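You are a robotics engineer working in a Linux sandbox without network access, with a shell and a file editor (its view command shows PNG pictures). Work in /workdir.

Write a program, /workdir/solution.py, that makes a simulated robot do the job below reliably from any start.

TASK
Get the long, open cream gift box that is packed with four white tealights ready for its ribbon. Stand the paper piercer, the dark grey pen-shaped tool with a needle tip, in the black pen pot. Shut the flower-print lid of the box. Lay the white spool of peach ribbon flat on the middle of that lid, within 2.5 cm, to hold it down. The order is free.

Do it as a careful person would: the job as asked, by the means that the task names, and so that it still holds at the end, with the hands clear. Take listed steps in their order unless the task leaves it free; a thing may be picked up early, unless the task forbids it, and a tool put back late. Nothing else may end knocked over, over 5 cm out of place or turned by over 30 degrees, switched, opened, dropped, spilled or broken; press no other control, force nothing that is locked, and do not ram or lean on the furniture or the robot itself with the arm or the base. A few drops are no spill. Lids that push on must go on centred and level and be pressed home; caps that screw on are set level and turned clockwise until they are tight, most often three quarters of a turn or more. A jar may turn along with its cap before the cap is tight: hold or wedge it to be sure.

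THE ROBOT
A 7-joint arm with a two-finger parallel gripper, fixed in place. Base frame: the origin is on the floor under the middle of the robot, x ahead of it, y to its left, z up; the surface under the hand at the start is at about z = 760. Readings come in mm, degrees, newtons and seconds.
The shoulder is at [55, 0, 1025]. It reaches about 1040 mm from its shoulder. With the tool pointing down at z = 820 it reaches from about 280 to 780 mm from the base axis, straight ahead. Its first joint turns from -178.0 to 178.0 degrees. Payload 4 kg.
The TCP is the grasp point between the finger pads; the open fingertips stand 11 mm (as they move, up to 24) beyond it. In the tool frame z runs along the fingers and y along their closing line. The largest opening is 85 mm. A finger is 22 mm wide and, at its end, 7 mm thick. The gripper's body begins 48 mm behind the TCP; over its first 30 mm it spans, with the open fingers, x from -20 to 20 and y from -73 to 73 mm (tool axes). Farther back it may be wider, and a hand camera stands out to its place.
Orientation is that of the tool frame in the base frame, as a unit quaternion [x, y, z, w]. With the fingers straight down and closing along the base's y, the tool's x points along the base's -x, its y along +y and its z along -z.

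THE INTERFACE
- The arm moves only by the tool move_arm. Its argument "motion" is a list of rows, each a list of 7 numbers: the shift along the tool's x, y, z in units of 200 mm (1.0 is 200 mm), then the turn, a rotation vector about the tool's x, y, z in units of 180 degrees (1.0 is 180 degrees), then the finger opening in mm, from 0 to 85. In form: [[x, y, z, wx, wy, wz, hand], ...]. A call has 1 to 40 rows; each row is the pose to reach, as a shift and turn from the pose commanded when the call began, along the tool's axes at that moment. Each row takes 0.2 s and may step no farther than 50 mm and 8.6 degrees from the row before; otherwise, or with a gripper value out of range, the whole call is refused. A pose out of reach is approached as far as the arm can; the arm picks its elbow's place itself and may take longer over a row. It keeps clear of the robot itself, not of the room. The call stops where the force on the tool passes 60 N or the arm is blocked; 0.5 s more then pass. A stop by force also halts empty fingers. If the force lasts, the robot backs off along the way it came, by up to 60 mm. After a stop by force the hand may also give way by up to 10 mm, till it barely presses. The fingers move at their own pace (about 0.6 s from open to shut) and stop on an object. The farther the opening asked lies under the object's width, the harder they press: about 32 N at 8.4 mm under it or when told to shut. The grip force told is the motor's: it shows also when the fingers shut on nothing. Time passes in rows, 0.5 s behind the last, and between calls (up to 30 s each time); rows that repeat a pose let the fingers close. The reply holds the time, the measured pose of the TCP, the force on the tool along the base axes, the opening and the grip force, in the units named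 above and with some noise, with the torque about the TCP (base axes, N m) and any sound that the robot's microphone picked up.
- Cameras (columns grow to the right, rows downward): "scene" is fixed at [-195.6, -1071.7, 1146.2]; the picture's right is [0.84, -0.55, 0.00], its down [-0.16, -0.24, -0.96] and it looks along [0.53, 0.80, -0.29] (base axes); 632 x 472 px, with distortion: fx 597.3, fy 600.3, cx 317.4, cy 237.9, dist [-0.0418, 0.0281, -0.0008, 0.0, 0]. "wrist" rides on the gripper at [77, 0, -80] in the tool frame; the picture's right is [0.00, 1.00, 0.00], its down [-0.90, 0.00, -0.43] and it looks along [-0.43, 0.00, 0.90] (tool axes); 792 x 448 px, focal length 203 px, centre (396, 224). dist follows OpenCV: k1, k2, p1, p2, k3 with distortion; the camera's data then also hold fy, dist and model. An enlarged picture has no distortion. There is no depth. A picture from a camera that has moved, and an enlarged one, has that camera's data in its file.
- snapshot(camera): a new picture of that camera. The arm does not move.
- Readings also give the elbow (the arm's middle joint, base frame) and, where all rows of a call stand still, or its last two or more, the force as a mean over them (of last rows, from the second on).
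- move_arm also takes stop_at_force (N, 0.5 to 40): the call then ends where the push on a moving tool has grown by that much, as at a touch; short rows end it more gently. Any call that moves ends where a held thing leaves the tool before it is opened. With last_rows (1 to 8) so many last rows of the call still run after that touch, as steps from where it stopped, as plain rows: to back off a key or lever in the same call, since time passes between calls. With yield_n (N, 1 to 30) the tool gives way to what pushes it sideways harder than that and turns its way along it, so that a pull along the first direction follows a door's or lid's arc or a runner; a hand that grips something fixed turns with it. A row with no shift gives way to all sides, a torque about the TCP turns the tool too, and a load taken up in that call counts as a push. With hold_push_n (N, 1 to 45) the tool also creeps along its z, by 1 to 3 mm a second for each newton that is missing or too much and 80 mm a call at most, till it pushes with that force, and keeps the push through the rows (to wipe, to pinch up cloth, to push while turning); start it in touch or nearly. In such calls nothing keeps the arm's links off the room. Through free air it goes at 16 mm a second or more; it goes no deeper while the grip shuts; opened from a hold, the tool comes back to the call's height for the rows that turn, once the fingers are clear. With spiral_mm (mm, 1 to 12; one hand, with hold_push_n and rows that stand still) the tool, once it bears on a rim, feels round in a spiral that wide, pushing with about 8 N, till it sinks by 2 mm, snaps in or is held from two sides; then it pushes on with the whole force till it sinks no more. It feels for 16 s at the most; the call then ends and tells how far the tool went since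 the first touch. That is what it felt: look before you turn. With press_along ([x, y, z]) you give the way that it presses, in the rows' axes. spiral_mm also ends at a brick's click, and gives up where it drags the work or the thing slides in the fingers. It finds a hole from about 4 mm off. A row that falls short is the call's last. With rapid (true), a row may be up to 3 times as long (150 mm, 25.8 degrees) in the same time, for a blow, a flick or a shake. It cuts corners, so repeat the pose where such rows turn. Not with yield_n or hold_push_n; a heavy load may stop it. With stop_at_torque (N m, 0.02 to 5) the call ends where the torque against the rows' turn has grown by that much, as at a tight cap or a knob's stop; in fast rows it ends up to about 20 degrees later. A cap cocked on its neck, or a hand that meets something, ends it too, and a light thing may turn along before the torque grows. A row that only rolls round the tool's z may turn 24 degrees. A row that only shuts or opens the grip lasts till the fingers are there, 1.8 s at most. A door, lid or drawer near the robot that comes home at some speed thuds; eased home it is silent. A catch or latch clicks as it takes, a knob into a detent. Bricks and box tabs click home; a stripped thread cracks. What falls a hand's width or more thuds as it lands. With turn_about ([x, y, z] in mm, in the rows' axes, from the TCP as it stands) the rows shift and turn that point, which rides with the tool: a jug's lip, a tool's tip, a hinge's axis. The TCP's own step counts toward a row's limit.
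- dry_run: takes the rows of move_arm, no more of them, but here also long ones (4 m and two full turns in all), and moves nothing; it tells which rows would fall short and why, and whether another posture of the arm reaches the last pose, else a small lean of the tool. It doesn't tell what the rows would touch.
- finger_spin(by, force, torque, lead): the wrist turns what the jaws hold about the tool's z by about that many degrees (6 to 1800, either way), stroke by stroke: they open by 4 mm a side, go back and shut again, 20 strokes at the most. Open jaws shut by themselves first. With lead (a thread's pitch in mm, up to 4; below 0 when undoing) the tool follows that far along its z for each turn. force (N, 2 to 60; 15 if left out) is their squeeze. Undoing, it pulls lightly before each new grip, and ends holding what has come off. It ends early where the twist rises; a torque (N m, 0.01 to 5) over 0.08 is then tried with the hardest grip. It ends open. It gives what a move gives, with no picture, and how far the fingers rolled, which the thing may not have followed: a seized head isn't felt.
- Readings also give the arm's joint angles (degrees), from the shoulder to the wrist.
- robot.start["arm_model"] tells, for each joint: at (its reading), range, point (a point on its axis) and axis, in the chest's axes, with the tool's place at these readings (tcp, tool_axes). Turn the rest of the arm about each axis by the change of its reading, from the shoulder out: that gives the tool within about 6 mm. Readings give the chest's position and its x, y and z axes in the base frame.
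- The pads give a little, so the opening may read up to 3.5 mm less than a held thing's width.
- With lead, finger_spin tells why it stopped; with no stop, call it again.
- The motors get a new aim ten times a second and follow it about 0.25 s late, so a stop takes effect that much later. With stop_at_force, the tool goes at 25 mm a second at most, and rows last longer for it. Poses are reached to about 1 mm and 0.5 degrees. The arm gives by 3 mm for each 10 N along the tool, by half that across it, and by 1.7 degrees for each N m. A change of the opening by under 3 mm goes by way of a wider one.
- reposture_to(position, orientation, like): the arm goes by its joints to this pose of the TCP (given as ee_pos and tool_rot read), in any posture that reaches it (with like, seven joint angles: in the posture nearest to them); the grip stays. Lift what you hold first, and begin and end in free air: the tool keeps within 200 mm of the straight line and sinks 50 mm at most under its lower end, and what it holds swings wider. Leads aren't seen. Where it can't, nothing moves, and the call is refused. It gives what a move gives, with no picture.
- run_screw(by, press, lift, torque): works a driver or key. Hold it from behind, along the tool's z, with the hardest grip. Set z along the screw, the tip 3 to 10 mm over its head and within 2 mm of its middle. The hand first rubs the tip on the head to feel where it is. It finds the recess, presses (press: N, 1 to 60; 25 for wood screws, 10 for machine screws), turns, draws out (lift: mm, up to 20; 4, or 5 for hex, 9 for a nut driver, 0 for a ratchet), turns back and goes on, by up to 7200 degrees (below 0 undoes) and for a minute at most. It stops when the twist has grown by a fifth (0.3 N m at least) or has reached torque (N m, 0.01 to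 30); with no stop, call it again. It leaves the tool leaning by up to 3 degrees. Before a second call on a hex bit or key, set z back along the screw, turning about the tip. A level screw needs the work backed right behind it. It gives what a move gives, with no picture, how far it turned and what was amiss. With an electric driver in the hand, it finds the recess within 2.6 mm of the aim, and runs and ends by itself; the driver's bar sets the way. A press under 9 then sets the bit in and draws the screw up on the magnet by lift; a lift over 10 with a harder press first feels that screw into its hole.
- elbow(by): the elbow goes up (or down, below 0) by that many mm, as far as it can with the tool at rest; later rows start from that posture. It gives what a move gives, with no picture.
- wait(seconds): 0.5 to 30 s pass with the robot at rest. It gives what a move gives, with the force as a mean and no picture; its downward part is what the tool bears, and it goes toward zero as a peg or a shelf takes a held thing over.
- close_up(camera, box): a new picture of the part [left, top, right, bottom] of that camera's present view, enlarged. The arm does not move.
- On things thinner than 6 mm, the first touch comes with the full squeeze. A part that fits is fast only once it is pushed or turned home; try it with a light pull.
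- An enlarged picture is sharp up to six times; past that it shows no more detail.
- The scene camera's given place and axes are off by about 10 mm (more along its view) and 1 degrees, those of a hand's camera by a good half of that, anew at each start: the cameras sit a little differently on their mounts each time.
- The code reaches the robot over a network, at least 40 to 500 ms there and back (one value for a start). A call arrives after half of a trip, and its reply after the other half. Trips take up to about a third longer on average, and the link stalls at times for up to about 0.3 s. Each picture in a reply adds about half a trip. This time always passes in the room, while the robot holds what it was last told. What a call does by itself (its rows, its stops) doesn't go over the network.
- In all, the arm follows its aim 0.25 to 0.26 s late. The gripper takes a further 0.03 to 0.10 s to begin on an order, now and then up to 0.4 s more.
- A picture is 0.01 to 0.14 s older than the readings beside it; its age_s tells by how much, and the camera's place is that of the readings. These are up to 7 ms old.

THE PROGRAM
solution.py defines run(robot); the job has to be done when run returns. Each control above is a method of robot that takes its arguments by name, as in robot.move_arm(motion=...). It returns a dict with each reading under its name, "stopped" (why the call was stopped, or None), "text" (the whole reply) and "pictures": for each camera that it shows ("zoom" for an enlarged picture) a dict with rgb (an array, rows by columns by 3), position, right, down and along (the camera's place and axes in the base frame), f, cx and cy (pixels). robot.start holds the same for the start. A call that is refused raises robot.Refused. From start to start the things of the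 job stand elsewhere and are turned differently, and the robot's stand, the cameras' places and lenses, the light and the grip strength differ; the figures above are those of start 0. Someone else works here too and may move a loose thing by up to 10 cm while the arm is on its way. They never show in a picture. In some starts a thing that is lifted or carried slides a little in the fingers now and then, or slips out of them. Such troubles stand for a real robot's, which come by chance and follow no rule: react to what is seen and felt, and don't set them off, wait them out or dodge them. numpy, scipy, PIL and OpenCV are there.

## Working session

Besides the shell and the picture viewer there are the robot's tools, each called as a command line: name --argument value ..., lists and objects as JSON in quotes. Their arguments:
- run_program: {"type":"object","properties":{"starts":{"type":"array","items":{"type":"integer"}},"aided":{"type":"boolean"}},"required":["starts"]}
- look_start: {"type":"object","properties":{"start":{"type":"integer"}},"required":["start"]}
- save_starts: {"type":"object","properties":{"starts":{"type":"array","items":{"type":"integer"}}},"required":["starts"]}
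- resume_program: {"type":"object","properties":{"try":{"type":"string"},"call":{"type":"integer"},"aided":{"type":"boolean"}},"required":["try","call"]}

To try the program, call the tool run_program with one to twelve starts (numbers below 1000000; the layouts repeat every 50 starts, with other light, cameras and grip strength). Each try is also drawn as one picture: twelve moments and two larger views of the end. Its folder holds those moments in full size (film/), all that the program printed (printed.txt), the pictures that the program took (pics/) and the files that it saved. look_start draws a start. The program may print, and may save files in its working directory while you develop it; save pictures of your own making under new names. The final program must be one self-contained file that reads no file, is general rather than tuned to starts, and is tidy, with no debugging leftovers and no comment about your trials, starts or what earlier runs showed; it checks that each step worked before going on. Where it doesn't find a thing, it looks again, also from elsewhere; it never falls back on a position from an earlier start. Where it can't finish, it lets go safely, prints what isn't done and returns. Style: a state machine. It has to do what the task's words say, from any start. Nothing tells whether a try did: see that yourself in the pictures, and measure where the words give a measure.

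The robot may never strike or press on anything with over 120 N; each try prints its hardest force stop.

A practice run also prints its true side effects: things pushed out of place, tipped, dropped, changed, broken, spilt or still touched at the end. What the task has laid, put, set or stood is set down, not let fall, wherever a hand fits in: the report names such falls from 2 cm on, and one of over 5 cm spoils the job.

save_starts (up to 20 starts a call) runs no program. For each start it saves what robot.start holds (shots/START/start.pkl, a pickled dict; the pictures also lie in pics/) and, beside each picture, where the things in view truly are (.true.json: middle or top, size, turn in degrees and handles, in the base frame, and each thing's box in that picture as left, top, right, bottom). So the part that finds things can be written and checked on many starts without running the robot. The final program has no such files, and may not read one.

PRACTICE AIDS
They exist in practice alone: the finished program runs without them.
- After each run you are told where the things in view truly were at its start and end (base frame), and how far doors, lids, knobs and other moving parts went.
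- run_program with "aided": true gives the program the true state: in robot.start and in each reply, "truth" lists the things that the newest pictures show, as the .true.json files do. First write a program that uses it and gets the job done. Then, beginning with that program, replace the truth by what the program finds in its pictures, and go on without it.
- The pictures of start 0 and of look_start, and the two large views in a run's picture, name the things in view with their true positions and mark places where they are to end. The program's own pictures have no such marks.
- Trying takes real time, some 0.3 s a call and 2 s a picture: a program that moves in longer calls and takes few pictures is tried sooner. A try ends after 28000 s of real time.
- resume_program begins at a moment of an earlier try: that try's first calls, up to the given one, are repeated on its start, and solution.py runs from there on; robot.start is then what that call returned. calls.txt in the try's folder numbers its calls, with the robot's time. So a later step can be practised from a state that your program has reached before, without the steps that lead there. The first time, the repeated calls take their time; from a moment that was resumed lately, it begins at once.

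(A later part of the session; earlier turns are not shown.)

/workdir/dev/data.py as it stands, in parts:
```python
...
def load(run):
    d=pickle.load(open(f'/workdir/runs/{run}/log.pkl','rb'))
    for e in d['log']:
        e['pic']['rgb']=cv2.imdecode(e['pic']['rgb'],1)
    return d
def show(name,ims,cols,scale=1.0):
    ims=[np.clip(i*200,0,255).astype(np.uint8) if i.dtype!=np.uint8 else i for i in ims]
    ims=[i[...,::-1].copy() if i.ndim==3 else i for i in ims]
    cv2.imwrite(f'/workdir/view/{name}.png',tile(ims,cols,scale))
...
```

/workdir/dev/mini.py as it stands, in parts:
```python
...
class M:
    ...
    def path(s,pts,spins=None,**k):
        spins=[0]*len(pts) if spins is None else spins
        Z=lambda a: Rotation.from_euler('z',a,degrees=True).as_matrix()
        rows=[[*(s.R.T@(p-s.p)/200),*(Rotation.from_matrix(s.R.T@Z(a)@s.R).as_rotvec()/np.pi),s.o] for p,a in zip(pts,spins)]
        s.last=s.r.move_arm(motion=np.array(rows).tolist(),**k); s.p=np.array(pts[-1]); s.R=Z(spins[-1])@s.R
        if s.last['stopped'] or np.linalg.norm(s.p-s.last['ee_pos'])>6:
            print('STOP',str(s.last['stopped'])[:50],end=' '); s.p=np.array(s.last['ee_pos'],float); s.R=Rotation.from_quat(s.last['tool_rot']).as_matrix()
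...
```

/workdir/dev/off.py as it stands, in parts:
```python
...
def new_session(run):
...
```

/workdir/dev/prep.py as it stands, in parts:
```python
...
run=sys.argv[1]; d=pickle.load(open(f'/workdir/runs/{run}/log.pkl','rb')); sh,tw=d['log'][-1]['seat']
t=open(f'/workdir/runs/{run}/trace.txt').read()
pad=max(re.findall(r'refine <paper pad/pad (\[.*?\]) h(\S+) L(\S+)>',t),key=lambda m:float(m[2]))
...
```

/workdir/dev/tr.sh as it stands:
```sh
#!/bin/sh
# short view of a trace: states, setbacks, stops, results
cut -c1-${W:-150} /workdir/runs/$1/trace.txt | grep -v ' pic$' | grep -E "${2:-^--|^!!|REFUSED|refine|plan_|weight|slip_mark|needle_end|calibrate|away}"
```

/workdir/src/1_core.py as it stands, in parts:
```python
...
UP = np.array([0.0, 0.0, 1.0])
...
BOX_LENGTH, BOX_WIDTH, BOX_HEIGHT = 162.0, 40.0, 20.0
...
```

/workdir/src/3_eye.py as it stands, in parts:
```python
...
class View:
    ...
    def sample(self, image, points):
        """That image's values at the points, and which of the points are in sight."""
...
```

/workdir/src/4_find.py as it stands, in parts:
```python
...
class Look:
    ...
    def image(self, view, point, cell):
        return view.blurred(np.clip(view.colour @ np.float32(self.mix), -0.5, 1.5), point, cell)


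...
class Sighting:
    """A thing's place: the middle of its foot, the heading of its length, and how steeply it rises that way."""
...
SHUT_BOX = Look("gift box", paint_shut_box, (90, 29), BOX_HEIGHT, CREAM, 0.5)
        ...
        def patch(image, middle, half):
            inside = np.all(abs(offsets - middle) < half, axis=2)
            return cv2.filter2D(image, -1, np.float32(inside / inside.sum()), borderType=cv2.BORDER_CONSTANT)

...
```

View /workdir/runs/049_start105/film.png

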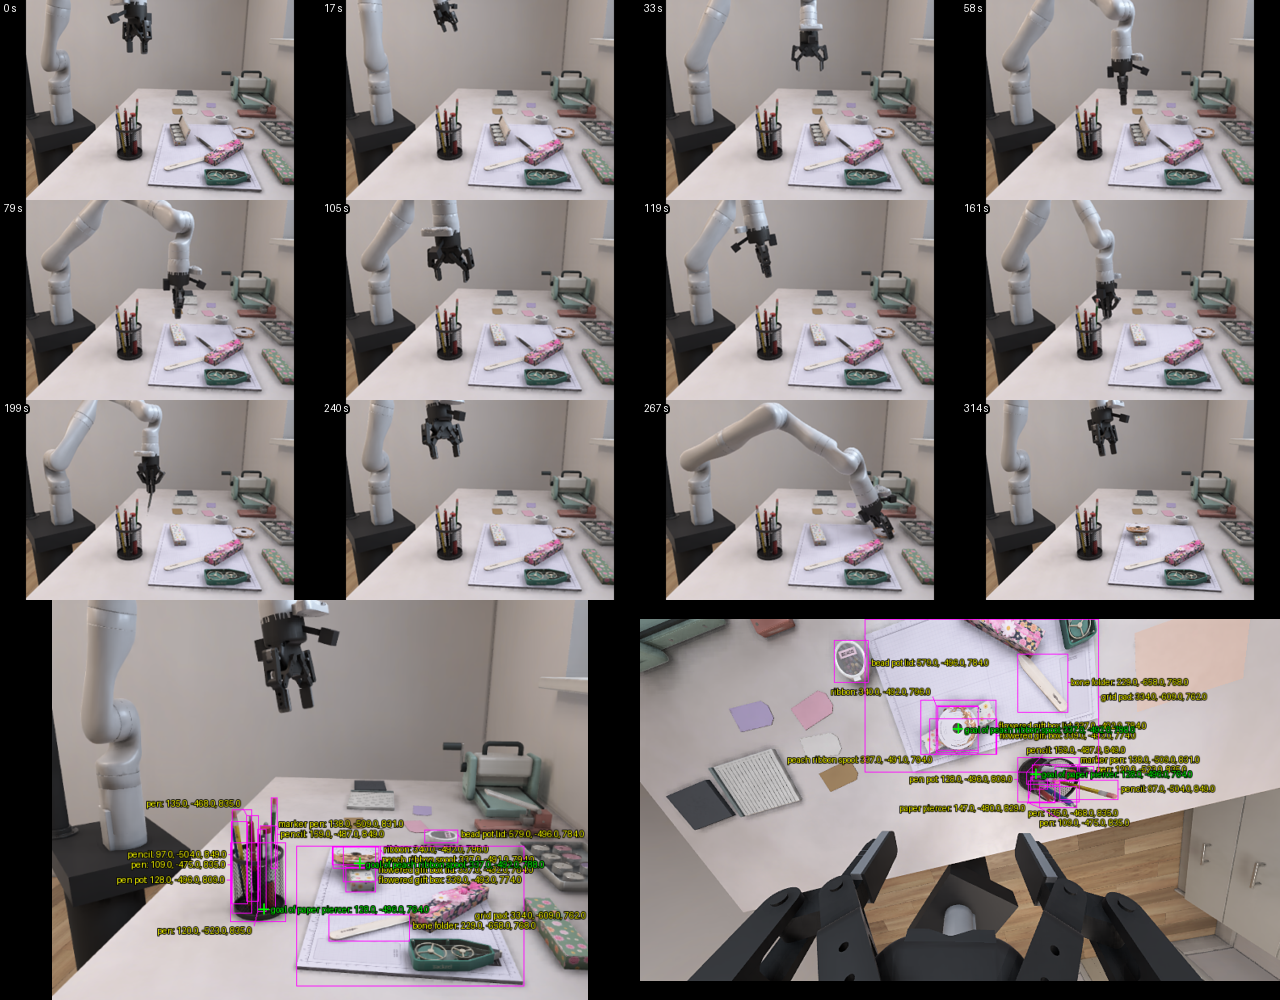

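View /workdir/runs/049_start109/film.png

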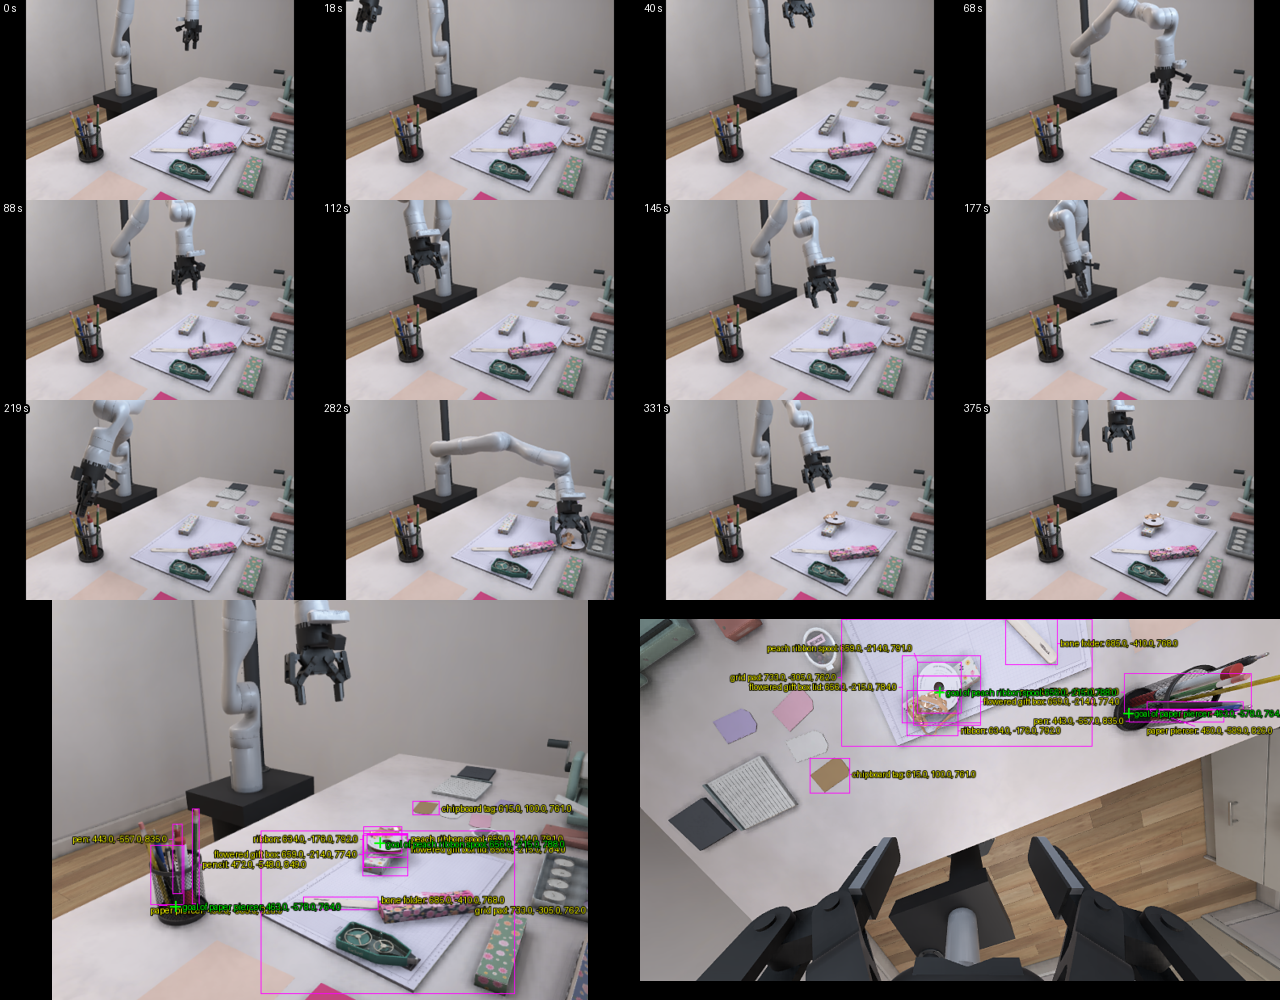

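```bash
cd /workdir && ls runs/049_start105/pics | tail -12; sh dev/tr.sh 049_start105 | tail -30; sh dev/tr.sh 049_start109 | tail -60; cat dev/data.py; cat dev/tile.py
```

```text
141_zoom.json
141_zoom.png
143_zoom.json
143_zoom.png
157_zoom.json
157_zoom.png
164_zoom.json
164_zoom.png
166_zoom.json
166_zoom.png
168_zoom.json
168_zoom.png
      refine <paper piercer/piercer [91.9, -472.1, 731.4] h60.1 L0.53> 0.2s
      refine <paper piercer/piercer [151.1, -470.7, 730.6] h144.5 L0.35> 0.3s
      refine <paper piercer/piercer [155.4, -475.1, 773.9] h129.4 L0.31> 0.2s
      refine <paper piercer/piercer [184.8, -556.3, 750.6] h45.1 L0.49> 0.2s
      refine <paper piercer/piercer [113.1, -530.2, 755.4] h151.2 L0.16> 0.2s
      refine <paper piercer/piercer [125.3, -532.0, 747.4] h10.0 L0.29> 0.2s
      refine <paper piercer/piercer [114.0, -462.6, 756.8] h8.3 L0.31> 0.3s
-- find_spool 
      refine <paper pad/pad [349.0, -642.5, 760.0] h55.4 L0.33> 0.0s
      refine <paper pad/pad [338.8, -609.6, 760.0] h46.0 L0.38> 0.0s
      refine <paper pad/pad [332.7, -611.3, 760.0] h46.2 L0.61> 0.1s
      refine <ribbon spool/spool [550.0, -629.1, 761.8] h0.0 L0.76> 0.6s
      refine <ribbon spool/spool [557.1, -580.5, 758.1] h0.0 L0.29> 0.1s
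      refine <ribbon spool/spool [502.2, -637.8, 751.7] h0.0 L0.24> 0.1s
-- take_spool 
      away_from_pad [0.7, -0.7, 0.0] 0.0s
      plan_winding [SpoolGrip(heading=-26.00000000000002, tilt=30) Winding(sweep=80, roll=([-17.36645926, -17.98349501,   0.        ]), draw=([ 5.7547
      refine <ribbon spool/spool [549.7, -628.6, 760.0] h0.0 L0.81> 0.0s
      weight 1.500 0.0s
      plan_draw [[[540.4, -655.5, 822.9] ..] [[543.9, -658.9, 822.9] ..] [[547.5, -662.4, 822.9] ..]] 0.2s
-- bring_spool 
-- lay_spool <gift box/shut_box [339.5, -492.6, 765.0] h55.1 L0.63>
      plan_laying SpoolGrip(heading=230, tilt=30) 0.1s
-- check_spool 
      refine <ribbon spool/spool [337.6, -490.9, 789.4] h0.0 L0.87> 0.0s
      refine <ribbon spool/spool [293.3, -518.6, 777.4] h0.0 L0.28> 0.1s
      refine <ribbon spool/spool [384.0, -468.4, 784.9] h0.0 L0.26> 0.1s
      refine <gift box/box_ends [339.4, -493.4, 763.8] h55.5 L0.64> 0.1s
      refine <gift box/box_ends [429.4, -544.0, 771.4] h106.8 L0.00> 0.1s
      refine <gift box/box_ends [251.8, -447.3, 762.0] h98.9 L0.32> 0.1s
-- stand_piercer 
      refine <pen pot/pot_rim [462.8, -579.4, 760.0] h0.0 L0.58> 0.0s
      refine <pen pot/pot_rim [462.3, -579.6, 760.0] h0.0 L0.52> 0.0s
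-- check_pot 
      refine <pen pot/pot_rim [463.1, -579.3, 759.6] h0.0 L0.64> 0.0s
      refine <pen pot/pot_rim [492.3, -619.5, 766.9] h0.0 L0.03> 0.0s
      refine <pen pot/pot_rim [504.7, -533.9, 760.0] h0.0 L0.02> 0.0s
      refine <paper piercer/piercer [426.2, -587.3, 769.4] h92.9 L0.32> 0.2s
      refine <paper piercer/piercer [490.1, -595.2, 757.9] h56.3 L0.16> 0.2s
      refine <paper piercer/piercer [489.0, -556.0, 761.1] h127.9 L0.16> 0.2s
      refine <paper piercer/piercer [432.6, -571.0, 773.7] h68.0 L0.31> 0.2s
      refine <paper piercer/piercer [472.0, -622.2, 730.5] h180.7 L0.32> 0.2s
      refine <paper piercer/piercer [469.6, -548.7, 771.2] h171.0 L0.39> 0.3s
      refine <paper piercer/piercer [448.3, -551.4, 748.1] h30.8 L0.33> 0.2s
      refine <paper piercer/piercer [477.1, -619.0, 800.4] h23.6 L0.22> 0.3s
      refine <paper piercer/piercer [483.8, -605.8, 758.2] h48.9 L0.15> 0.3s
      refine <paper piercer/piercer [441.6, -598.6, 752.7] h121.8 L0.36> 0.2s
-- find_spool 
      refine <paper pad/pad [719.7, -298.6, 760.0] h90.3 L0.72> 0.0s
      refine <ribbon spool/spool [892.5, -187.7, 759.8] h0.0 L0.76> 0.6s
      refine <ribbon spool/spool [865.6, -149.8, 752.9] h0.0 L0.25> 0.1s
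      refine <ribbon spool/spool [933.0, -217.9, 761.2] h0.0 L0.23> 0.1s
-- take_spool 
      away_from_pad [1.0, 0.0, 0.0] 0.0s
      plan_winding [SpoolGrip(heading=18.0, tilt=40) Winding(sweep=74, roll=([  0., -25.,   0.]), draw=([0., 0., 0.]))] 0.2s
      refine <ribbon spool/spool [892.3, -187.0, 760.0] h0.0 L0.77> 0.0s
      weight 0.200 0.0s
      plan_draw [[[897.0, -211.4, 822.4] ..] [[902.0, -211.4, 822.4] ..] [[907.0, -211.4, 822.4] ..]] 0.1s
-- bring_spool 
-- lay_spool <gift box/shut_box [656.7, -193.7, 765.0] h97.2 L0.72>
      plan_laying SpoolGrip(heading=270, tilt=40) 0.1s
-- check_spool 
      refine <ribbon spool/spool [658.0, -194.3, 784.9] h0.0 L0.85> 0.1s
      refine <ribbon spool/spool [638.0, -241.7, 782.7] h0.0 L0.29> 0.1s
      refine <ribbon spool/spool [611.5, -173.3, 782.0] h0.0 L0.25> 0.1s
      refine <gift box/box_ends [652.9, -215.5, 763.5] h103.6 L0.46> 0.1s
      refine <gift box/box_ends [723.7, -136.8, 761.0] h57.3 L0.33> 0.1s
      refine <gift box/box_ends [555.0, -268.6, 742.8] h73.6 L0.20> 0.1s
!! SETBACK the shut lid does not show under the spool
-- recover 
-- find_spool 
      refine <paper pad/pad [733.3, -305.4, 760.0] h86.5 L0.73> 0.1s
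      refine <ribbon spool/spool [657.8, -194.6, 785.1] h0.0 L0.86> 0.0s
      refine <ribbon spool/spool [638.1, -242.0, 783.1] h0.0 L0.29> 0.1s
      refine <ribbon spool/spool [686.0, -237.3, 783.2] h0.0 L0.27> 0.1s
-- take_spool 
      away_from_pad None 0.0s
      plan_spool_grip SpoolGrip(heading=330, tilt=5) 0.2s
      refine <ribbon spool/spool [657.8, -194.5, 785.1] h0.0 L0.87> 0.0s
      weight 0.300 0.0s
-- bring_spool 
-- lay_spool <gift box/shut_box [659.3, -215.6, 765.0] h97.2 L0.61>
      plan_laying SpoolGrip(heading=300, tilt=5) 0.1s
-- check_spool 
      refine <ribbon spool/spool [659.5, -214.8, 785.5] h0.0 L0.87> 0.0s
      refine <ribbon spool/spool [642.2, -263.7, 776.9] h0.0 L0.35> 0.6s
      refine <ribbon spool/spool [629.3, -172.7, 783.9] h0.0 L0.27> 0.1s
      refine <gift box/box_ends [659.6, -215.7, 761.8] h97.5 L0.55> 0.1s
      refine <gift box/box_ends [605.3, -279.4, 765.5] h4.1 L0.30> 0.1s
      refine <gift box/box_ends [702.2, -95.6, 751.0] h9.0 L0.24> 0.1s
import pickle,sys,cv2,numpy as np
sys.path.insert(0,'/workdir/dev')
from tile import tile
def load(run):
    d=pickle.load(open(f'/workdir/runs/{run}/log.pkl','rb'))
    for e in d['log']:
        e['pic']['rgb']=cv2.imdecode(e['pic']['rgb'],1)
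    return d
def show(name,ims,cols,scale=1.0):
    ims=[np.clip(i*200,0,255).astype(np.uint8) if i.dtype!=np.uint8 else i for i in ims]
    ims=[i[...,::-1].copy() if i.ndim==3 else i for i in ims]
    cv2.imwrite(f'/workdir/view/{name}.png',tile(ims,cols,scale))
if __name__=='__main__':
    d=load(sys.argv[1]); tags=sys.argv[4:]
    ims=[]
    for e in d['log']:
        if not tags or e['tag'] in tags or str(e['n']) in tags:
            im=e['pic']['rgb'].copy(); cv2.putText(im,f"{e['n']} {e['tag']}",(5,25),0,0.9,(255,0,0),2); ims.append(im)
    show('a',ims,int(sys.argv[2]),float(sys.argv[3]))
import sys,cv2,numpy as np
def tile(ims,cols,scale=1.0):
    ims=[cv2.resize(i,None,fx=scale,fy=scale,interpolation=cv2.INTER_AREA) if scale!=1 else i for i in ims]
    ims=[cv2.cvtColor(i,cv2.COLOR_GRAY2BGR) if i.ndim==2 else i for i in ims]
    h=max(i.shape[0] for i in ims); w=max(i.shape[1] for i in ims)
    ims=[cv2.copyMakeBorder(i,0,h-i.shape[0],0,w-i.shape[1],0) for i in ims]
    while len(ims)%cols: ims.append(np.zeros_like(ims[0]))
    return np.vstack([np.hstack(ims[r:r+cols]) for r in range(0,len(ims),cols)])
if __name__=='__main__':
    out,cols,scale=sys.argv[1],int(sys.argv[2]),float(sys.argv[3])
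    ims=[]
    for f in sys.argv[4:]:
        im=cv2.imread(f); cv2.putText(im,'/'.join(f.split('/')[-3::2])[:-4],(5,22),0,0.7,(0,0,255),2); ims.append(im)
    cv2.imwrite(out,tile(ims,cols,scale))
```

```bash
cd /workdir && python dev/tile.py view/a.png 2 1.0 runs/049_start105/pics/157_zoom.png runs/049_start105/pics/164_zoom.png runs/049_start105/pics/166_zoom.png runs/049_start105/pics/168_zoom.png; python - <<'E'
import cv2
im=cv2.imread('/workdir/runs/049_start105/film/11_314s.png'); print(im.shape)
c=im[260:380,300:430]; cv2.imwrite('/workdir/view/b.png',cv2.resize(c,None,fx=6,fy=6,interpolation=cv2.INTER_CUBIC))
E
```

```text
(400, 640, 3)
```

View /workdir/view/a.png

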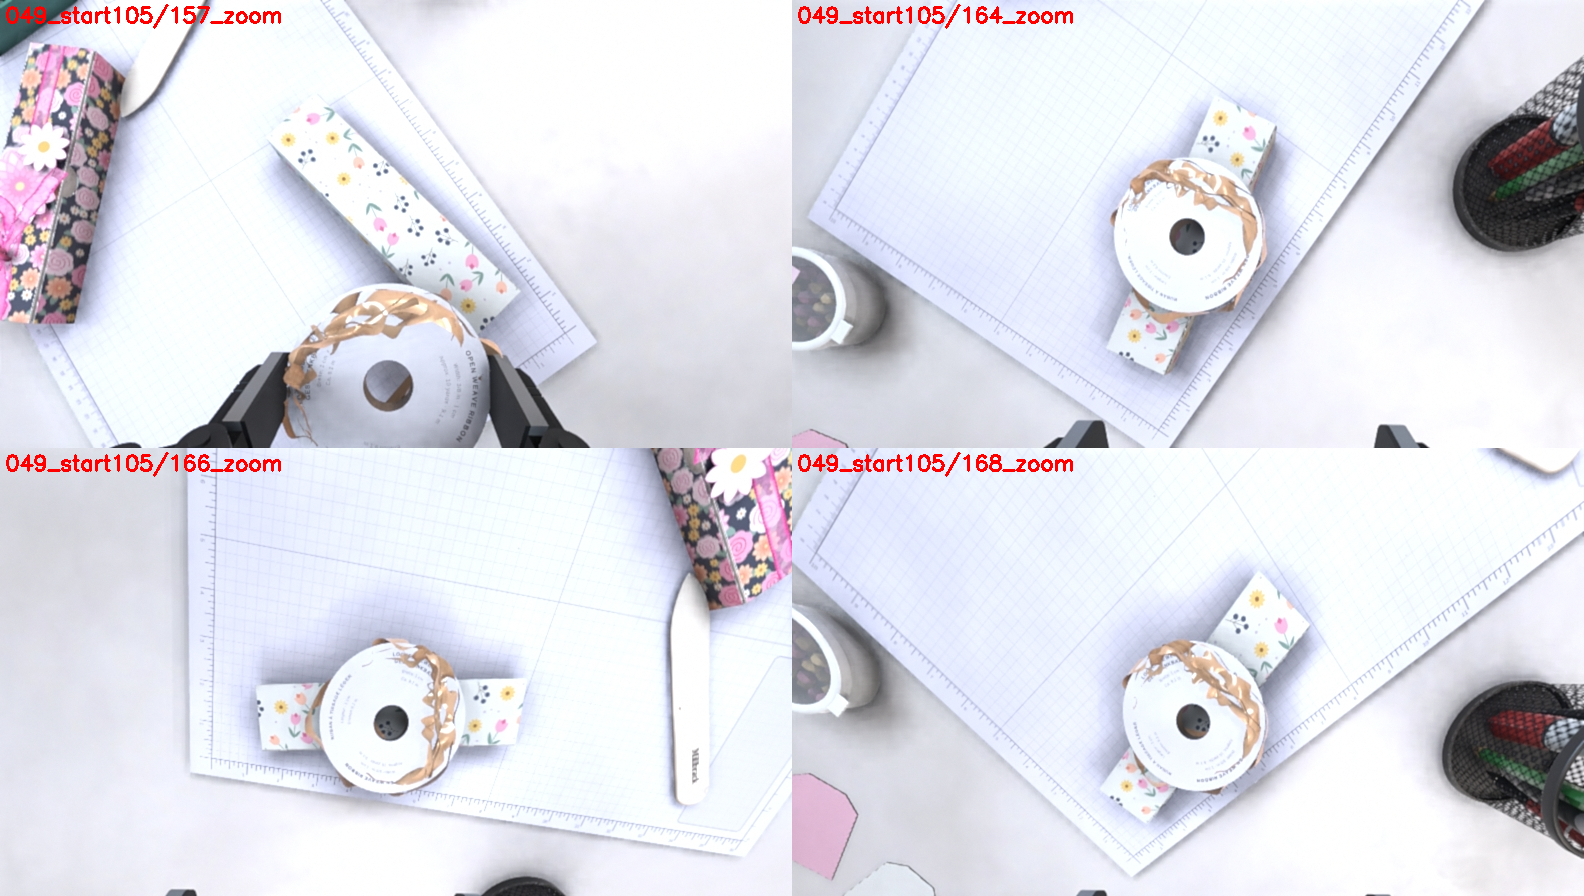

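View /workdir/view/b.png

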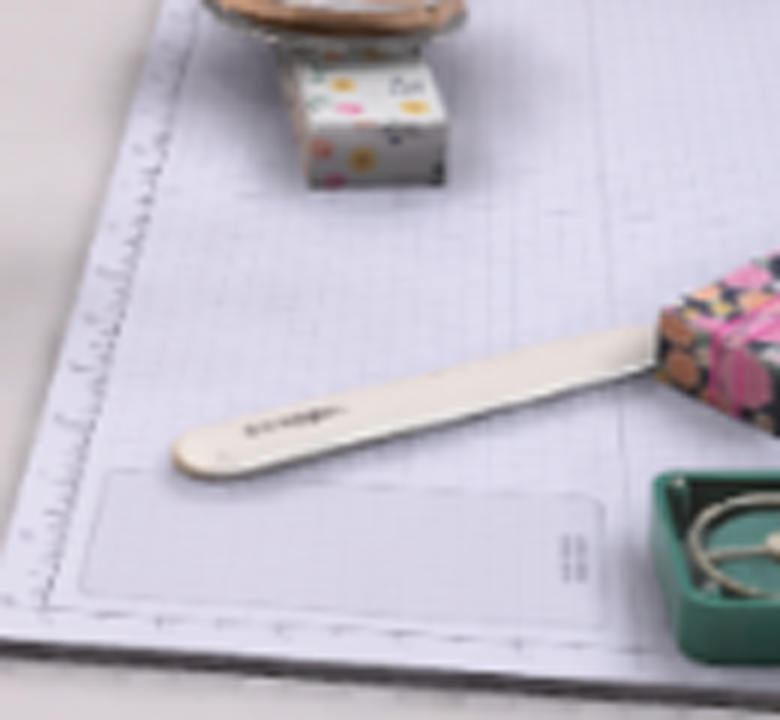

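```bash
cd /workdir && python - <<'E'
import sys
sys.path.insert(0,'dev')
from data import load
d=load('049_start109')
print([(e['n'],e['tag']) for e in d['log']][-20:])
E
python dev/data.py 049_start109 3 0.66 bring_spool check_spool
```

```text
[(105, 'check_pot'), (107, 'check_pot'), (111, 'find_spool'), (113, 'find_spool'), (115, 'find_spool'), (117, 'find_spool'), (119, 'take_spool'), (131, 'bring_spool'), (137, 'check_spool'), (139, 'check_spool'), (141, 'check_spool'), (149, 'find_spool'), (151, 'find_spool'), (153, 'find_spool'), (155, 'find_spool'), (157, 'take_spool'), (167, 'bring_spool'), (173, 'check_spool'), (175, 'check_spool'), (177, 'check_spool')]
```

View /workdir/view/a.png

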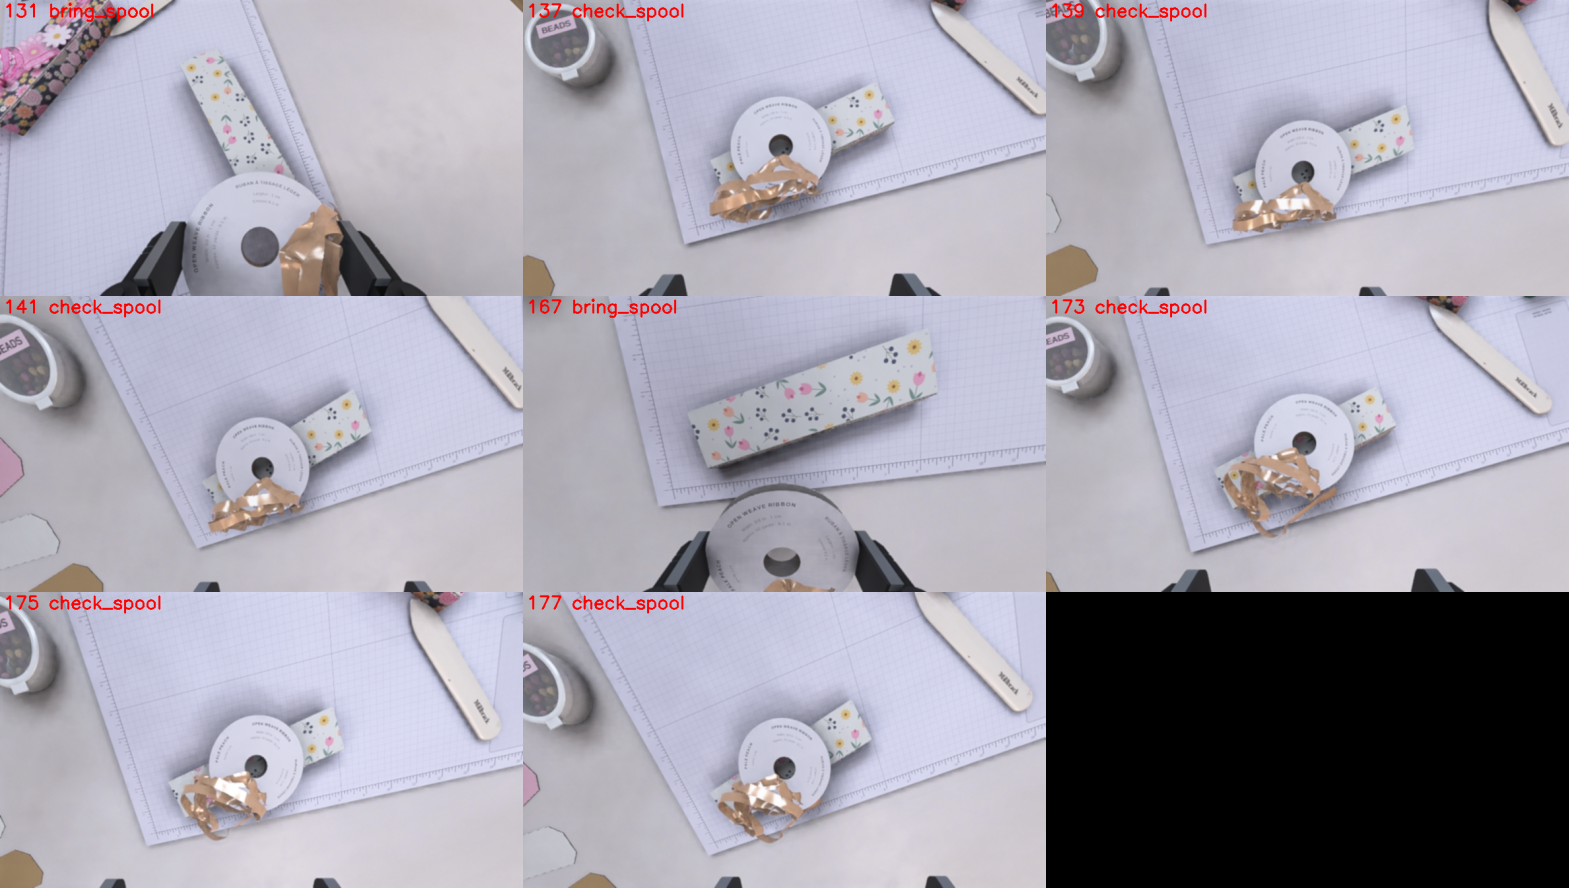

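```bash
cd /workdir && cat dev/off.py dev/spy.py; ls dev; sh dev/tr.sh 049_start109 'gift box|lid_view' | head -30
```

```text
"""offline access to the logged pictures through the program's own classes"""
import sys,glob,pickle,types,numpy as np,cv2,os
sys.path.insert(0,'/workdir/dev')
from data import load,show
SRC=sorted(f for f in glob.glob('/workdir/src/*.py') if os.path.basename(f)[0] in '1234567')
exec(compile(''.join(open(f).read() for f in SRC),'sol','exec'),globals())
RUNS=['008_start3','008_start4']+['009_start%d'%i for i in (0,1,2,5,6,10,12,16,20,27,29)]+['012_start%d'%i for i in (0,7,8,9,11,13,14,15)]
class Fake:
    def __init__(s,start): s.start=start
def session(run):
    d=load(run); r=Fake(d['start']); arm=Arm(r); eye=Eye(r,arm)
    def views(*tags):
        out=[]
        for e in d['log']:
            if e['tag'] in tags and e['camera']=='wrist':
                v=View(eye,e['pic'],min(e['width'],OPEN)); v.e=e; out.append(v)
        return out
    return d,arm,eye,views
np.set_printoptions(suppress=True,precision=2,linewidth=200)
def calibrated(run,k=1):
    d,arm,eye,views=session(run); s=pickle.load(open('/tmp/cal.pkl','rb'))[run][k]
    eye.shift,eye.twist,eye.doubt=s[:3],turn(s[3:],1),0.04
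    return d,arm,eye,views
def patch(c,yaw,hx,hy,cell):
    u,v=np.meshgrid(np.arange(-hx,hx+cell/2,cell),np.arange(-hy,hy+cell/2,cell))
    return np.asarray(c,float)+u[...,None]*level(yaw)+v[...,None]*level(yaw+90)
def truth(v,what):
    k=v.e['known']
    if what in('box','shut'):
        l=k['flowered gift box lid']; back=np.cross(l['axis'],UP); back/=norm(back); return Sighting(OPEN_BOX if what=='box' else SHUT_BOX,np.array(l['pivot'])-back*20-UP*20,bearing(back),1)
    if what=='piercer':
        t=k['paper piercer']; n=level(t['yaw']+180); return Sighting(PIERCER,np.array(t['centre'])-n*11-UP*5,bearing(n),1)
    if what=='spool':
        t=k['peach ribbon spool']; return Sighting(SPOOL,np.array(t['centre'])-UP*6.3,0,1)
    t=k['pen pot']; return Sighting(POT_RIM,at_height(t.get('centre',t.get('top')),760),0,1)
def new_session(run):
    d=load(run); r=Fake(d['start']); arm=Arm(r); eye=Eye(r,arm)
    eye.shift,eye.twist=d['log'][-1]['seat']; eye.doubt=0.04
    def views(*tags):
        out=[]
        for e in d['log']:
            if e['tag'] in tags or e['n'] in tags:
                v=View(eye,e['pic'],min(e['width'],OPEN)); v.e=e; out.append(v)
        return out
    return d,arm,eye,views
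def true_pens(yaw):
    """pens in the pot's foot frame, from the true list of start 4"""
    out=[]
    for ang,r,zc,top,rad,lean in ((242,32.5,89,175,4,7),(302,29.7,75,146,5.3,7),(358,28.3,75,146,5.3,7),(60,32,89,175,4,6.5),(118,27.8,75,146,5.3,7),(174,16,71,139,9.5,0)):
        l=level(ang+yaw)*np.tan(np.radians(lean))+UP
        out.append(Pen(level(ang+yaw)*r+UP*zc+l*(top-zc),l,rad))
    return out


# ---- development only: logging of calls ----
import pickle, time, traceback
class Spy:
    def __init__(s,robot):
        s._r=robot; s.start=robot.start; s.Refused=robot.Refused; s.log=[]; s.out=open('trace.txt','w'); s.last=robot.start; s.tag=''; s.n=0
    def say(s,*a): print(*a,file=s.out,flush=True)
    def __getattr__(s,name):
        def call(**kw):
            s.n+=1
            try: r=getattr(s._r,name)(**kw)
            except s._r.Refused as e: s.say(s.n,name,'REFUSED',e); raise
            if r.get('pictures'):
                for c,p in r['pictures'].items():
                    p=dict(p); p['rgb']=cv2.imencode('.png',p['rgb'])[1]
                    s.log.append(dict(n=s.n,tag=s.tag,camera=kw.get('camera'),pic=p,seat=(s.job.eye.shift,s.job.eye.twist),**{k:s.last[k] for k in('ee_pos','tool_rot','width','t')}))
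                s.say(s.n,'pic')
            elif 'ee_pos' in r:
                s.last=r
                s.say(s.n,name[:4],len(kw.get('motion',[])),'t',r['t'],r['ee_pos'],'F',r['force'],'w',r['width'],np.round(r['joint angles']).astype(int).tolist(),str(r['stopped'] or '')[:60])
            return r
        return call
    def save(s):
        pickle.dump(dict(start=dict(s.start),log=s.log),open('log.pkl','wb')); s.out.close()
def brief(x):
    if isinstance(x,Sighting): return f'<{x.look.name}/{x.look.paint.__name__[6:]} {x.foot.round(1).tolist()} h{x.heading:.1f} L{x.likeness:.2f}>'
    if isinstance(x,Insertion): return f'<tilt {x.grip.tilt} needle {x.needle.round().tolist()} lean {np.degrees(np.arccos(-(x.axes@x.grip.along)[2])):.0f} head {facing(x.axes):.0f} room {x.room:.1f}>'
    if isinstance(x,np.ndarray): return str(x.round(1).tolist()) if x.size<5 else '..'
    if isinstance(x,(list,tuple)): return '['+' '.join(brief(i) for i in x[:3])+']'
    if isinstance(x,(float,np.floating)): return f'{x:.3f}'
    return str(x).replace('array','').replace('np.float64','')[:130]
def run(robot):
    spy=Spy(robot); G=globals()
    if 'wrist' not in robot.start.get('pictures',{}):
        spy.start=dict(robot.start); spy.start['pictures']=robot.snapshot(camera='wrist')['pictures']
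    def traced(f,name):
        def g(*a,**k):
            t=time.process_time(); r=f(*a,**k)
            if spy.tag=='bring_spool' and name=='refine': return r
            spy.say('     ',name,brief(r),f'{time.process_time()-t:.1f}s'); return r
        return g
    for n in 'refine search needle_end slip_mark lid_evidence plan_insertions plan_top_grip plan_roll plan_staging plan_draw plan_laying away_from_pad'.split(): G[n]=traced(G[n],n)
    SpoolPlanner.plain_grip=traced(SpoolPlanner.plain_grip,'plan_spool_grip'); SpoolPlanner.grip_and_winding=traced(SpoolPlanner.grip_and_winding,'plan_winding')
    Eye.calibrate=traced(Eye.calibrate,'calibrate'); Arm.weight=traced(Arm.weight,'weight')
    def staged(f,name):
        def g(self):
            spy.tag=name; spy.say('--',name,brief(self.box) if name=='lay_spool' else '')
            try: return f(self)
            except Setback as e: spy.say('!! SETBACK',e); raise
        return g
    for n in 'recover survey shut_lid check_lid measure_pot find_piercer roll_piercer shift_piercer take_piercer stand_piercer check_pot find_spool take_spool bring_spool lay_spool check_spool'.split(): setattr(Job,n,staged(getattr(Job,n),n))
    try: spy.job=Job(spy); G.get('prepare',lambda j:0)(spy.job); spy.job.run()
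    finally: spy.save()
aided1.py
base.py
build.sh
data.py
ed.py
exp1.py
exp2.py
exp3.py
exp4.py
exp5.py
exp6.py
exp7.py
mini.py
mkexp.py
mont.py
off.py
prep.py
spy.py
tile.py
tr.sh
v0.py
v1.py
v2.py
v3.py
v4.py
v5.py
      search [<gift box/open_box [640.7, -224.5, 763.0] h100.0 L0.68>] 1.5s
      search [<gift box/open_box [637.7, -215.5, 763.0] h100.0 L0.76>] 1.4s
      search [<gift box/open_box [637.7, -206.5, 763.0] h100.0 L0.64>] 1.3s
      search [<gift box/open_box [220.7, -896.5, 763.0] h115.0 L0.28>] 1.4s
      search [<gift box/open_box [640.2, -213.0, 763.0] h100.0 L0.73>] 0.8s
      refine <gift box/open_box [639.9, -212.6, 769.7] h100.7 L0.73> 0.2s
      search [<gift box/open_box [639.9, -212.6, 769.7] h100.0 L0.66> <gift box/open_box [599.9, -296.6, 769.7] h30.0 L0.16> <gift box/open_box [677.9
      refine <gift box/open_box [640.3, -213.4, 762.6] h100.9 L0.79> 0.2s
      refine <gift box/open_box [602.7, -301.5, 760.3] h33.0 L0.19> 0.2s
      refine <gift box/open_box [679.6, -130.9, 760.2] h27.4 L0.19> 0.2s
      search [<gift box/shut_box [747.9, -194.6, 769.7] h90.0 L0.46> <gift box/shut_box [687.9, -104.6, 769.7] h0.0 L0.45> <gift box/shut_box [591.9, 
      refine <gift box/shut_box [743.5, -188.4, 756.2] h95.1 L0.25> 0.2s
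      refine <gift box/shut_box [676.4, -85.1, 771.3] h29.0 L0.24> 0.4s
      refine <gift box/shut_box [597.9, -323.1, 762.6] h10.7 L0.17> 0.3s
      refine <gift box/open_box [639.7, -212.8, 763.5] h101.0 L0.79> 0.2s
      search [<gift box/open_box [630.3, -205.4, 762.6] h100.0 L0.20> <gift box/open_box [692.3, -271.4, 762.6] h90.0 L0.15> <gift box/open_box [562.3
      refine <gift box/open_box [631.4, -207.8, 766.8] h101.3 L0.18> 0.1s
      refine <gift box/open_box [693.1, -277.7, 772.8] h102.1 L0.10> 0.2s
      refine <gift box/open_box [560.0, -267.2, 748.2] h90.3 L0.14> 0.3s
      search [<gift box/shut_box [640.3, -213.4, 762.6] h100.0 L0.77> <gift box/shut_box [748.3, -189.4, 762.6] h90.0 L0.46> <gift box/shut_box [688.3
      refine <gift box/shut_box [640.1, -213.2, 762.4] h101.1 L0.77> 0.1s
      refine <gift box/shut_box [749.3, -186.0, 752.6] h89.7 L0.23> 0.2s
      refine <gift box/shut_box [730.8, -103.8, 747.0] h1.8 L0.20> 0.3s
-- lay_spool <gift box/shut_box [656.7, -193.7, 765.0] h97.2 L0.72>
      search [<gift box/box_ends [651.7, -214.7, 765.0] h105.0 L0.48> <gift box/box_ends [719.7, -136.7, 765.0] h60.0 L0.41> <gift box/box_ends [559.7
      refine <gift box/box_ends [652.9, -215.5, 763.5] h103.6 L0.46> 0.1s
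      refine <gift box/box_ends [723.7, -136.8, 761.0] h57.3 L0.33> 0.1s
      refine <gift box/box_ends [555.0, -268.6, 742.8] h73.6 L0.20> 0.1s
-- lay_spool <gift box/shut_box [659.3, -215.6, 765.0] h97.2 L0.61>
      search [<gift box/box_ends [658.3, -214.6, 765.0] h100.0 L0.47> <gift box/box_ends [604.3, -286.6, 765.0] h5.0 L0.42> <gift box/box_ends [712.3,
```

```bash
cd /workdir && for r in runs/04[4-9]_*; do [ -f $r/trace.txt ] || continue; echo "$(basename $r) $(grep -A0 -E '^-- lay_spool' $r/trace.txt | sed 's/-- lay_spool <gift box.shut_box//' | tr '\n' ' ') | $(awk '/^-- check_spool/{f=1;n=0} f&&/box_ends/&&n==0{print;n=1}' $r/trace.txt | sed 's/.*box_ends//;s/> .*//' | tr '\n' ' ')"; done
```

```text
044_start25  | 
045_start52  [690.9, -212.6, 765.0] h100.9 L0.67>  |  [593.9, -265.6, 765.0] h75.0 L0.39>] 0.6s 
045_start53  [640.2, -111.7, 765.0] h100.9 L0.66>  |  [683.2, -20.7, 765.0] h20.0 L0.40>] 0.6s 
045_start54  [339.1, -496.6, 765.0] h55.8 L0.66>  |  [226.1, -495.6, 765.0] h90.0 L0.40>] 0.6s 
045_start55  [332.8, -475.4, 765.0] h60.3 L0.66>  |  [255.8, -420.4, 765.0] h95.0 L0.39>] 0.6s 
045_start56  [304.1, -532.7, 765.0] h55.7 L0.72>  |  [401.1, -479.7, 765.0] h75.0 L0.39>] 0.6s 
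045_start57  [320.4, -567.1, 765.0] h58.2 L0.61>  |  [267.4, -678.1, 765.0] h0.0 L0.39>] 0.7s 
045_start58  [592.1, -111.5, 765.0] h100.8 L0.69>  |  [671.1, -164.5, 765.0] h95.0 L0.41>] 0.6s 
045_start59  [632.5, -202.6, 765.0] h103.4 L0.69>  |  [535.5, -255.6, 765.0] h75.0 L0.39>] 0.6s 
045_start60  [338.5, -569.6, 765.0] h55.7 L0.71>  |  [435.5, -516.6, 765.0] h75.0 L0.39>] 0.6s 
045_start63  [335.7, -498.7, 765.0] h55.7 L0.72>  |  [414.7, -553.7, 765.0] h95.0 L0.40>] 0.6s 
046_start113  | 
046_start61  [339.5, -569.5, 765.0] h55.9 L0.60>  |  [416.5, -514.5, 765.0] h85.0 L0.39>] 0.7s 
046_start62  [339.3, -567.9, 765.0] h56.3 L0.62>  |  [262.3, -514.9, 765.0] h95.0 L0.39>] 0.8s 
046_start64  [373.9, -603.9, 765.0] h55.8 L0.69> --  [374.1, -604.4, 765.0] h56.0 L0.69>  |  [323.1, -495.4, 765.0] h175.0 L0.42>] 0.6s 
046_start65  [375.6, -532.8, 765.0] h55.4 L0.71>  |  [320.6, -627.8, 765.0] h15.0 L0.39>] 0.7s 
046_start66  [375.3, -531.9, 765.0] h56.0 L0.70>  |  [452.3, -586.9, 765.0] h95.0 L0.39>] 0.7s 
046_start67  [303.9, -603.3, 765.0] h55.8 L0.72>  |  [248.9, -698.3, 765.0] h15.0 L0.38>] 0.7s 
046_start68  [591.3, -112.8, 765.0] h100.9 L0.63>  |  [666.3, -165.8, 765.0] h95.0 L0.40>] 0.7s 
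046_start69  [589.4, -108.2, 765.0] h101.4 L0.56>  |  [642.4, -35.2, 765.0] h5.0 L0.41>] 0.8s 
046_start70  [375.1, -534.3, 765.0] h55.2 L0.71>  |  [472.1, -481.3, 765.0] h75.0 L0.39>] 0.8s 
047_start113  [327.6, -499.2, 765.0] h56.5 L0.74>  |  [254.6, -558.2, 765.0] h125.0 L0.41>] 0.6s 
047_start64  [374.8, -603.8, 765.0] h56.3 L0.71>  |  [321.8, -496.8, 765.0] h175.0 L0.41>] 0.6s 
047_start71  [641.9, -162.8, 765.0] h100.3 L0.59>  |  [544.9, -215.8, 765.0] h75.0 L0.39>] 0.7s 
047_start72  [642.6, -212.9, 765.0] h100.5 L0.59>  |  [589.6, -323.9, 765.0] h0.0 L0.39>] 0.6s 
047_start73  [590.9, -110.9, 765.0] h100.6 L0.59> --  [591.4, -111.0, 765.0] h100.3 L0.59> --  [592.8, -111.2, 765.0] h99.8 L0.59>  | 
047_start74  [592.1, -214.1, 765.0] h100.4 L0.60>  |  [669.1, -267.1, 765.0] h95.0 L0.40>] 0.6s 
047_start75  [373.2, -605.3, 765.0] h55.9 L0.64>  |  [450.2, -550.3, 765.0] h85.0 L0.39>] 0.6s 
047_start76  [375.1, -534.4, 765.0] h55.2 L0.60>  |  [482.1, -481.4, 765.0] h95.0 L0.40>] 0.6s 
047_start77  [641.1, -211.7, 765.0] h100.5 L0.58>  |  [694.1, -140.7, 765.0] h5.0 L0.40>] 0.7s 
047_start78  [591.0, -212.6, 765.0] h100.3 L0.58>  |  [538.0, -105.6, 765.0] h175.0 L0.41>] 0.6s 
048_start73  [617.5, -117.4, 765.0] h96.8 L0.68>  |  [562.5, -188.4, 765.0] h5.0 L0.41>] 0.6s 
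049_start100  [374.5, -531.9, 765.0] h55.3 L0.63>  |  [471.5, -478.9, 765.0] h75.0 L0.39>] 0.6s 
049_start101  [339.3, -569.0, 765.0] h55.4 L0.59>  |  [436.3, -516.0, 765.0] h75.0 L0.39>] 0.6s 
049_start102  [693.2, -211.6, 765.0] h101.3 L0.65>  |  [716.2, -320.6, 765.0] h5.0 L0.40>] 0.5s 
049_start103  [642.3, -112.7, 765.0] h100.4 L0.59>  |  [719.3, -165.7, 765.0] h95.0 L0.40>] 0.7s 
049_start105  [339.5, -492.6, 765.0] h55.1 L0.63>  |  [266.5, -439.6, 765.0] h85.0 L0.40>] 0.7s 
049_start107  [320.4, -568.1, 765.0] h58.8 L0.51>  |  [427.4, -515.1, 765.0] h85.0 L0.39>] 0.7s 
049_start109  [656.7, -193.7, 765.0] h97.2 L0.72> --  [659.3, -215.6, 765.0] h97.2 L0.61>  |  [559.7, -246.7, 765.0] h75.0 L0.39>] 0.7s  [712.3, -104.6, 765.0] h0.0 L0.40>] 0.6s 
049_start121  [641.0, -163.5, 765.0] h100.4 L0.60>  |  [664.0, -276.5, 765.0] h0.0 L0.39>] 0.6s 
049_start123  [592.7, -112.5, 765.0] h100.6 L0.57>  |  [669.7, -167.5, 765.0] h95.0 L0.40>] 0.7s 
049_start79  [339.5, -498.8, 765.0] h55.5 L0.58>  |  [260.5, -445.8, 765.0] h95.0 L0.40>] 0.7s 
```

```bash
cd /workdir && sed -n 95,135p src/4_find.py; cat > /tmp/lv.py <<'E'
import sys,re
sys.path.insert(0,'/workdir/dev')
from off import *
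runs=[r.split('/')[-1] for r in sorted(glob.glob('/workdir/runs/049_*'))]+['047_start77','047_start78']
ims=[]
for run in runs:
    d,arm,eye,views=new_session(run)
    tr=open(f'/workdir/runs/{run}/trace.txt').read()
    m=re.findall(r'-- lay_spool <gift box/shut_box \[(.*?)\] h(\S+) L(\S+)>',tr)
    for v,(p,h,L) in zip(views('bring_spool'),m):
        box=Sighting(SHUT_BOX,np.array(eval(p)),float(h))
        pts=patch(box.foot+UP*BOX_HEIGHT,box.heading,110,45,0.6)
        col,seen=v.sample(v.colour,pts)
        g,_=v.sample(SHUT_BOX.image(v,box.foot,1.0),pts)
        im=np.hstack([col,np.dstack([g]*3)]); im=np.clip(im*200,0,255).astype(np.uint8).copy()
        cv2.putText(im,f'{run} {L}',(5,15),0,0.5,(255,0,0),1); ims.append(im)
show('a',ims,2)
E
OMP_NUM_THREADS=1 python /tmp/lv.py
```

```text
@lru_cache(maxsize=None)
def pattern(look, cell, heading=0.0):
    """The look's brightness on a square grid, and which cells matter."""
    points = grid(np.zeros(3), cell * np.ceil(np.hypot(*look.half) / cell), cell) @ turn(UP, heading)
    nudges = product(np.linspace(-0.7, 0.7, 4) * cell, repeat=2)
    shades = np.mean([look.paint(points[..., 0] + a, points[..., 1] + b) for a, b in nudges], axis=0)
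    return points, np.nan_to_num(shades).astype(np.float32), np.isfinite(shades)


def concordance(shades, mean, square, product_mean):
    """1 where a picture, given by its moments, has the pattern's shape, contrast and brightness."""
    spread = shades.var() + square - mean ** 2 + 0.1 * (mean - shades.mean()) ** 2
    return 2 * (product_mean - mean * shades.mean()) / spread


def pattern_fits(look, views, points, cell):
    """For each heading, how well the views show the look round each point."""
    centre = points.mean(axis=(0, 1))
    maps = [view.sample(look.image(view, centre, cell), points) for view in views]
    for heading in [0.0] if look.round else np.arange(0.0, 180.0, 5.0):
        _, shades, matters = pattern(look, cell, heading)
        weights = matters.astype(np.float32) / matters.sum()
        total, witnesses = 0.0, 0.05
        for image, seen in maps:
            in_sight, *moments = (
                cv2.filter2D(layer, -1, kernel, borderType=cv2.BORDER_CONSTANT)
                for layer, kernel in ((seen.astype(np.float32), weights), (image, weights),
                                      (image ** 2, weights), (image, weights * shades)))
            total += (in_sight > 0.9) * concordance(shades[matters], *moments)
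            witnesses += in_sight > 0.9
        yield heading, total / witnesses


def dark_bar_fits(views, points, cell):
    """For each heading, how clearly a dark grey bar shows that, unlike a shadow, has pale grey ends."""
    centre = points.mean(axis=(0, 1))
    maps = [view.sample(view.blurred(view.colour, centre, cell), points) for view in views]
    witnesses = sum(seen for _, seen in maps)
    colour = sum(image * seen[..., None] for image, seen in maps) / np.float32(witnesses.clip(1)[..., None])
```

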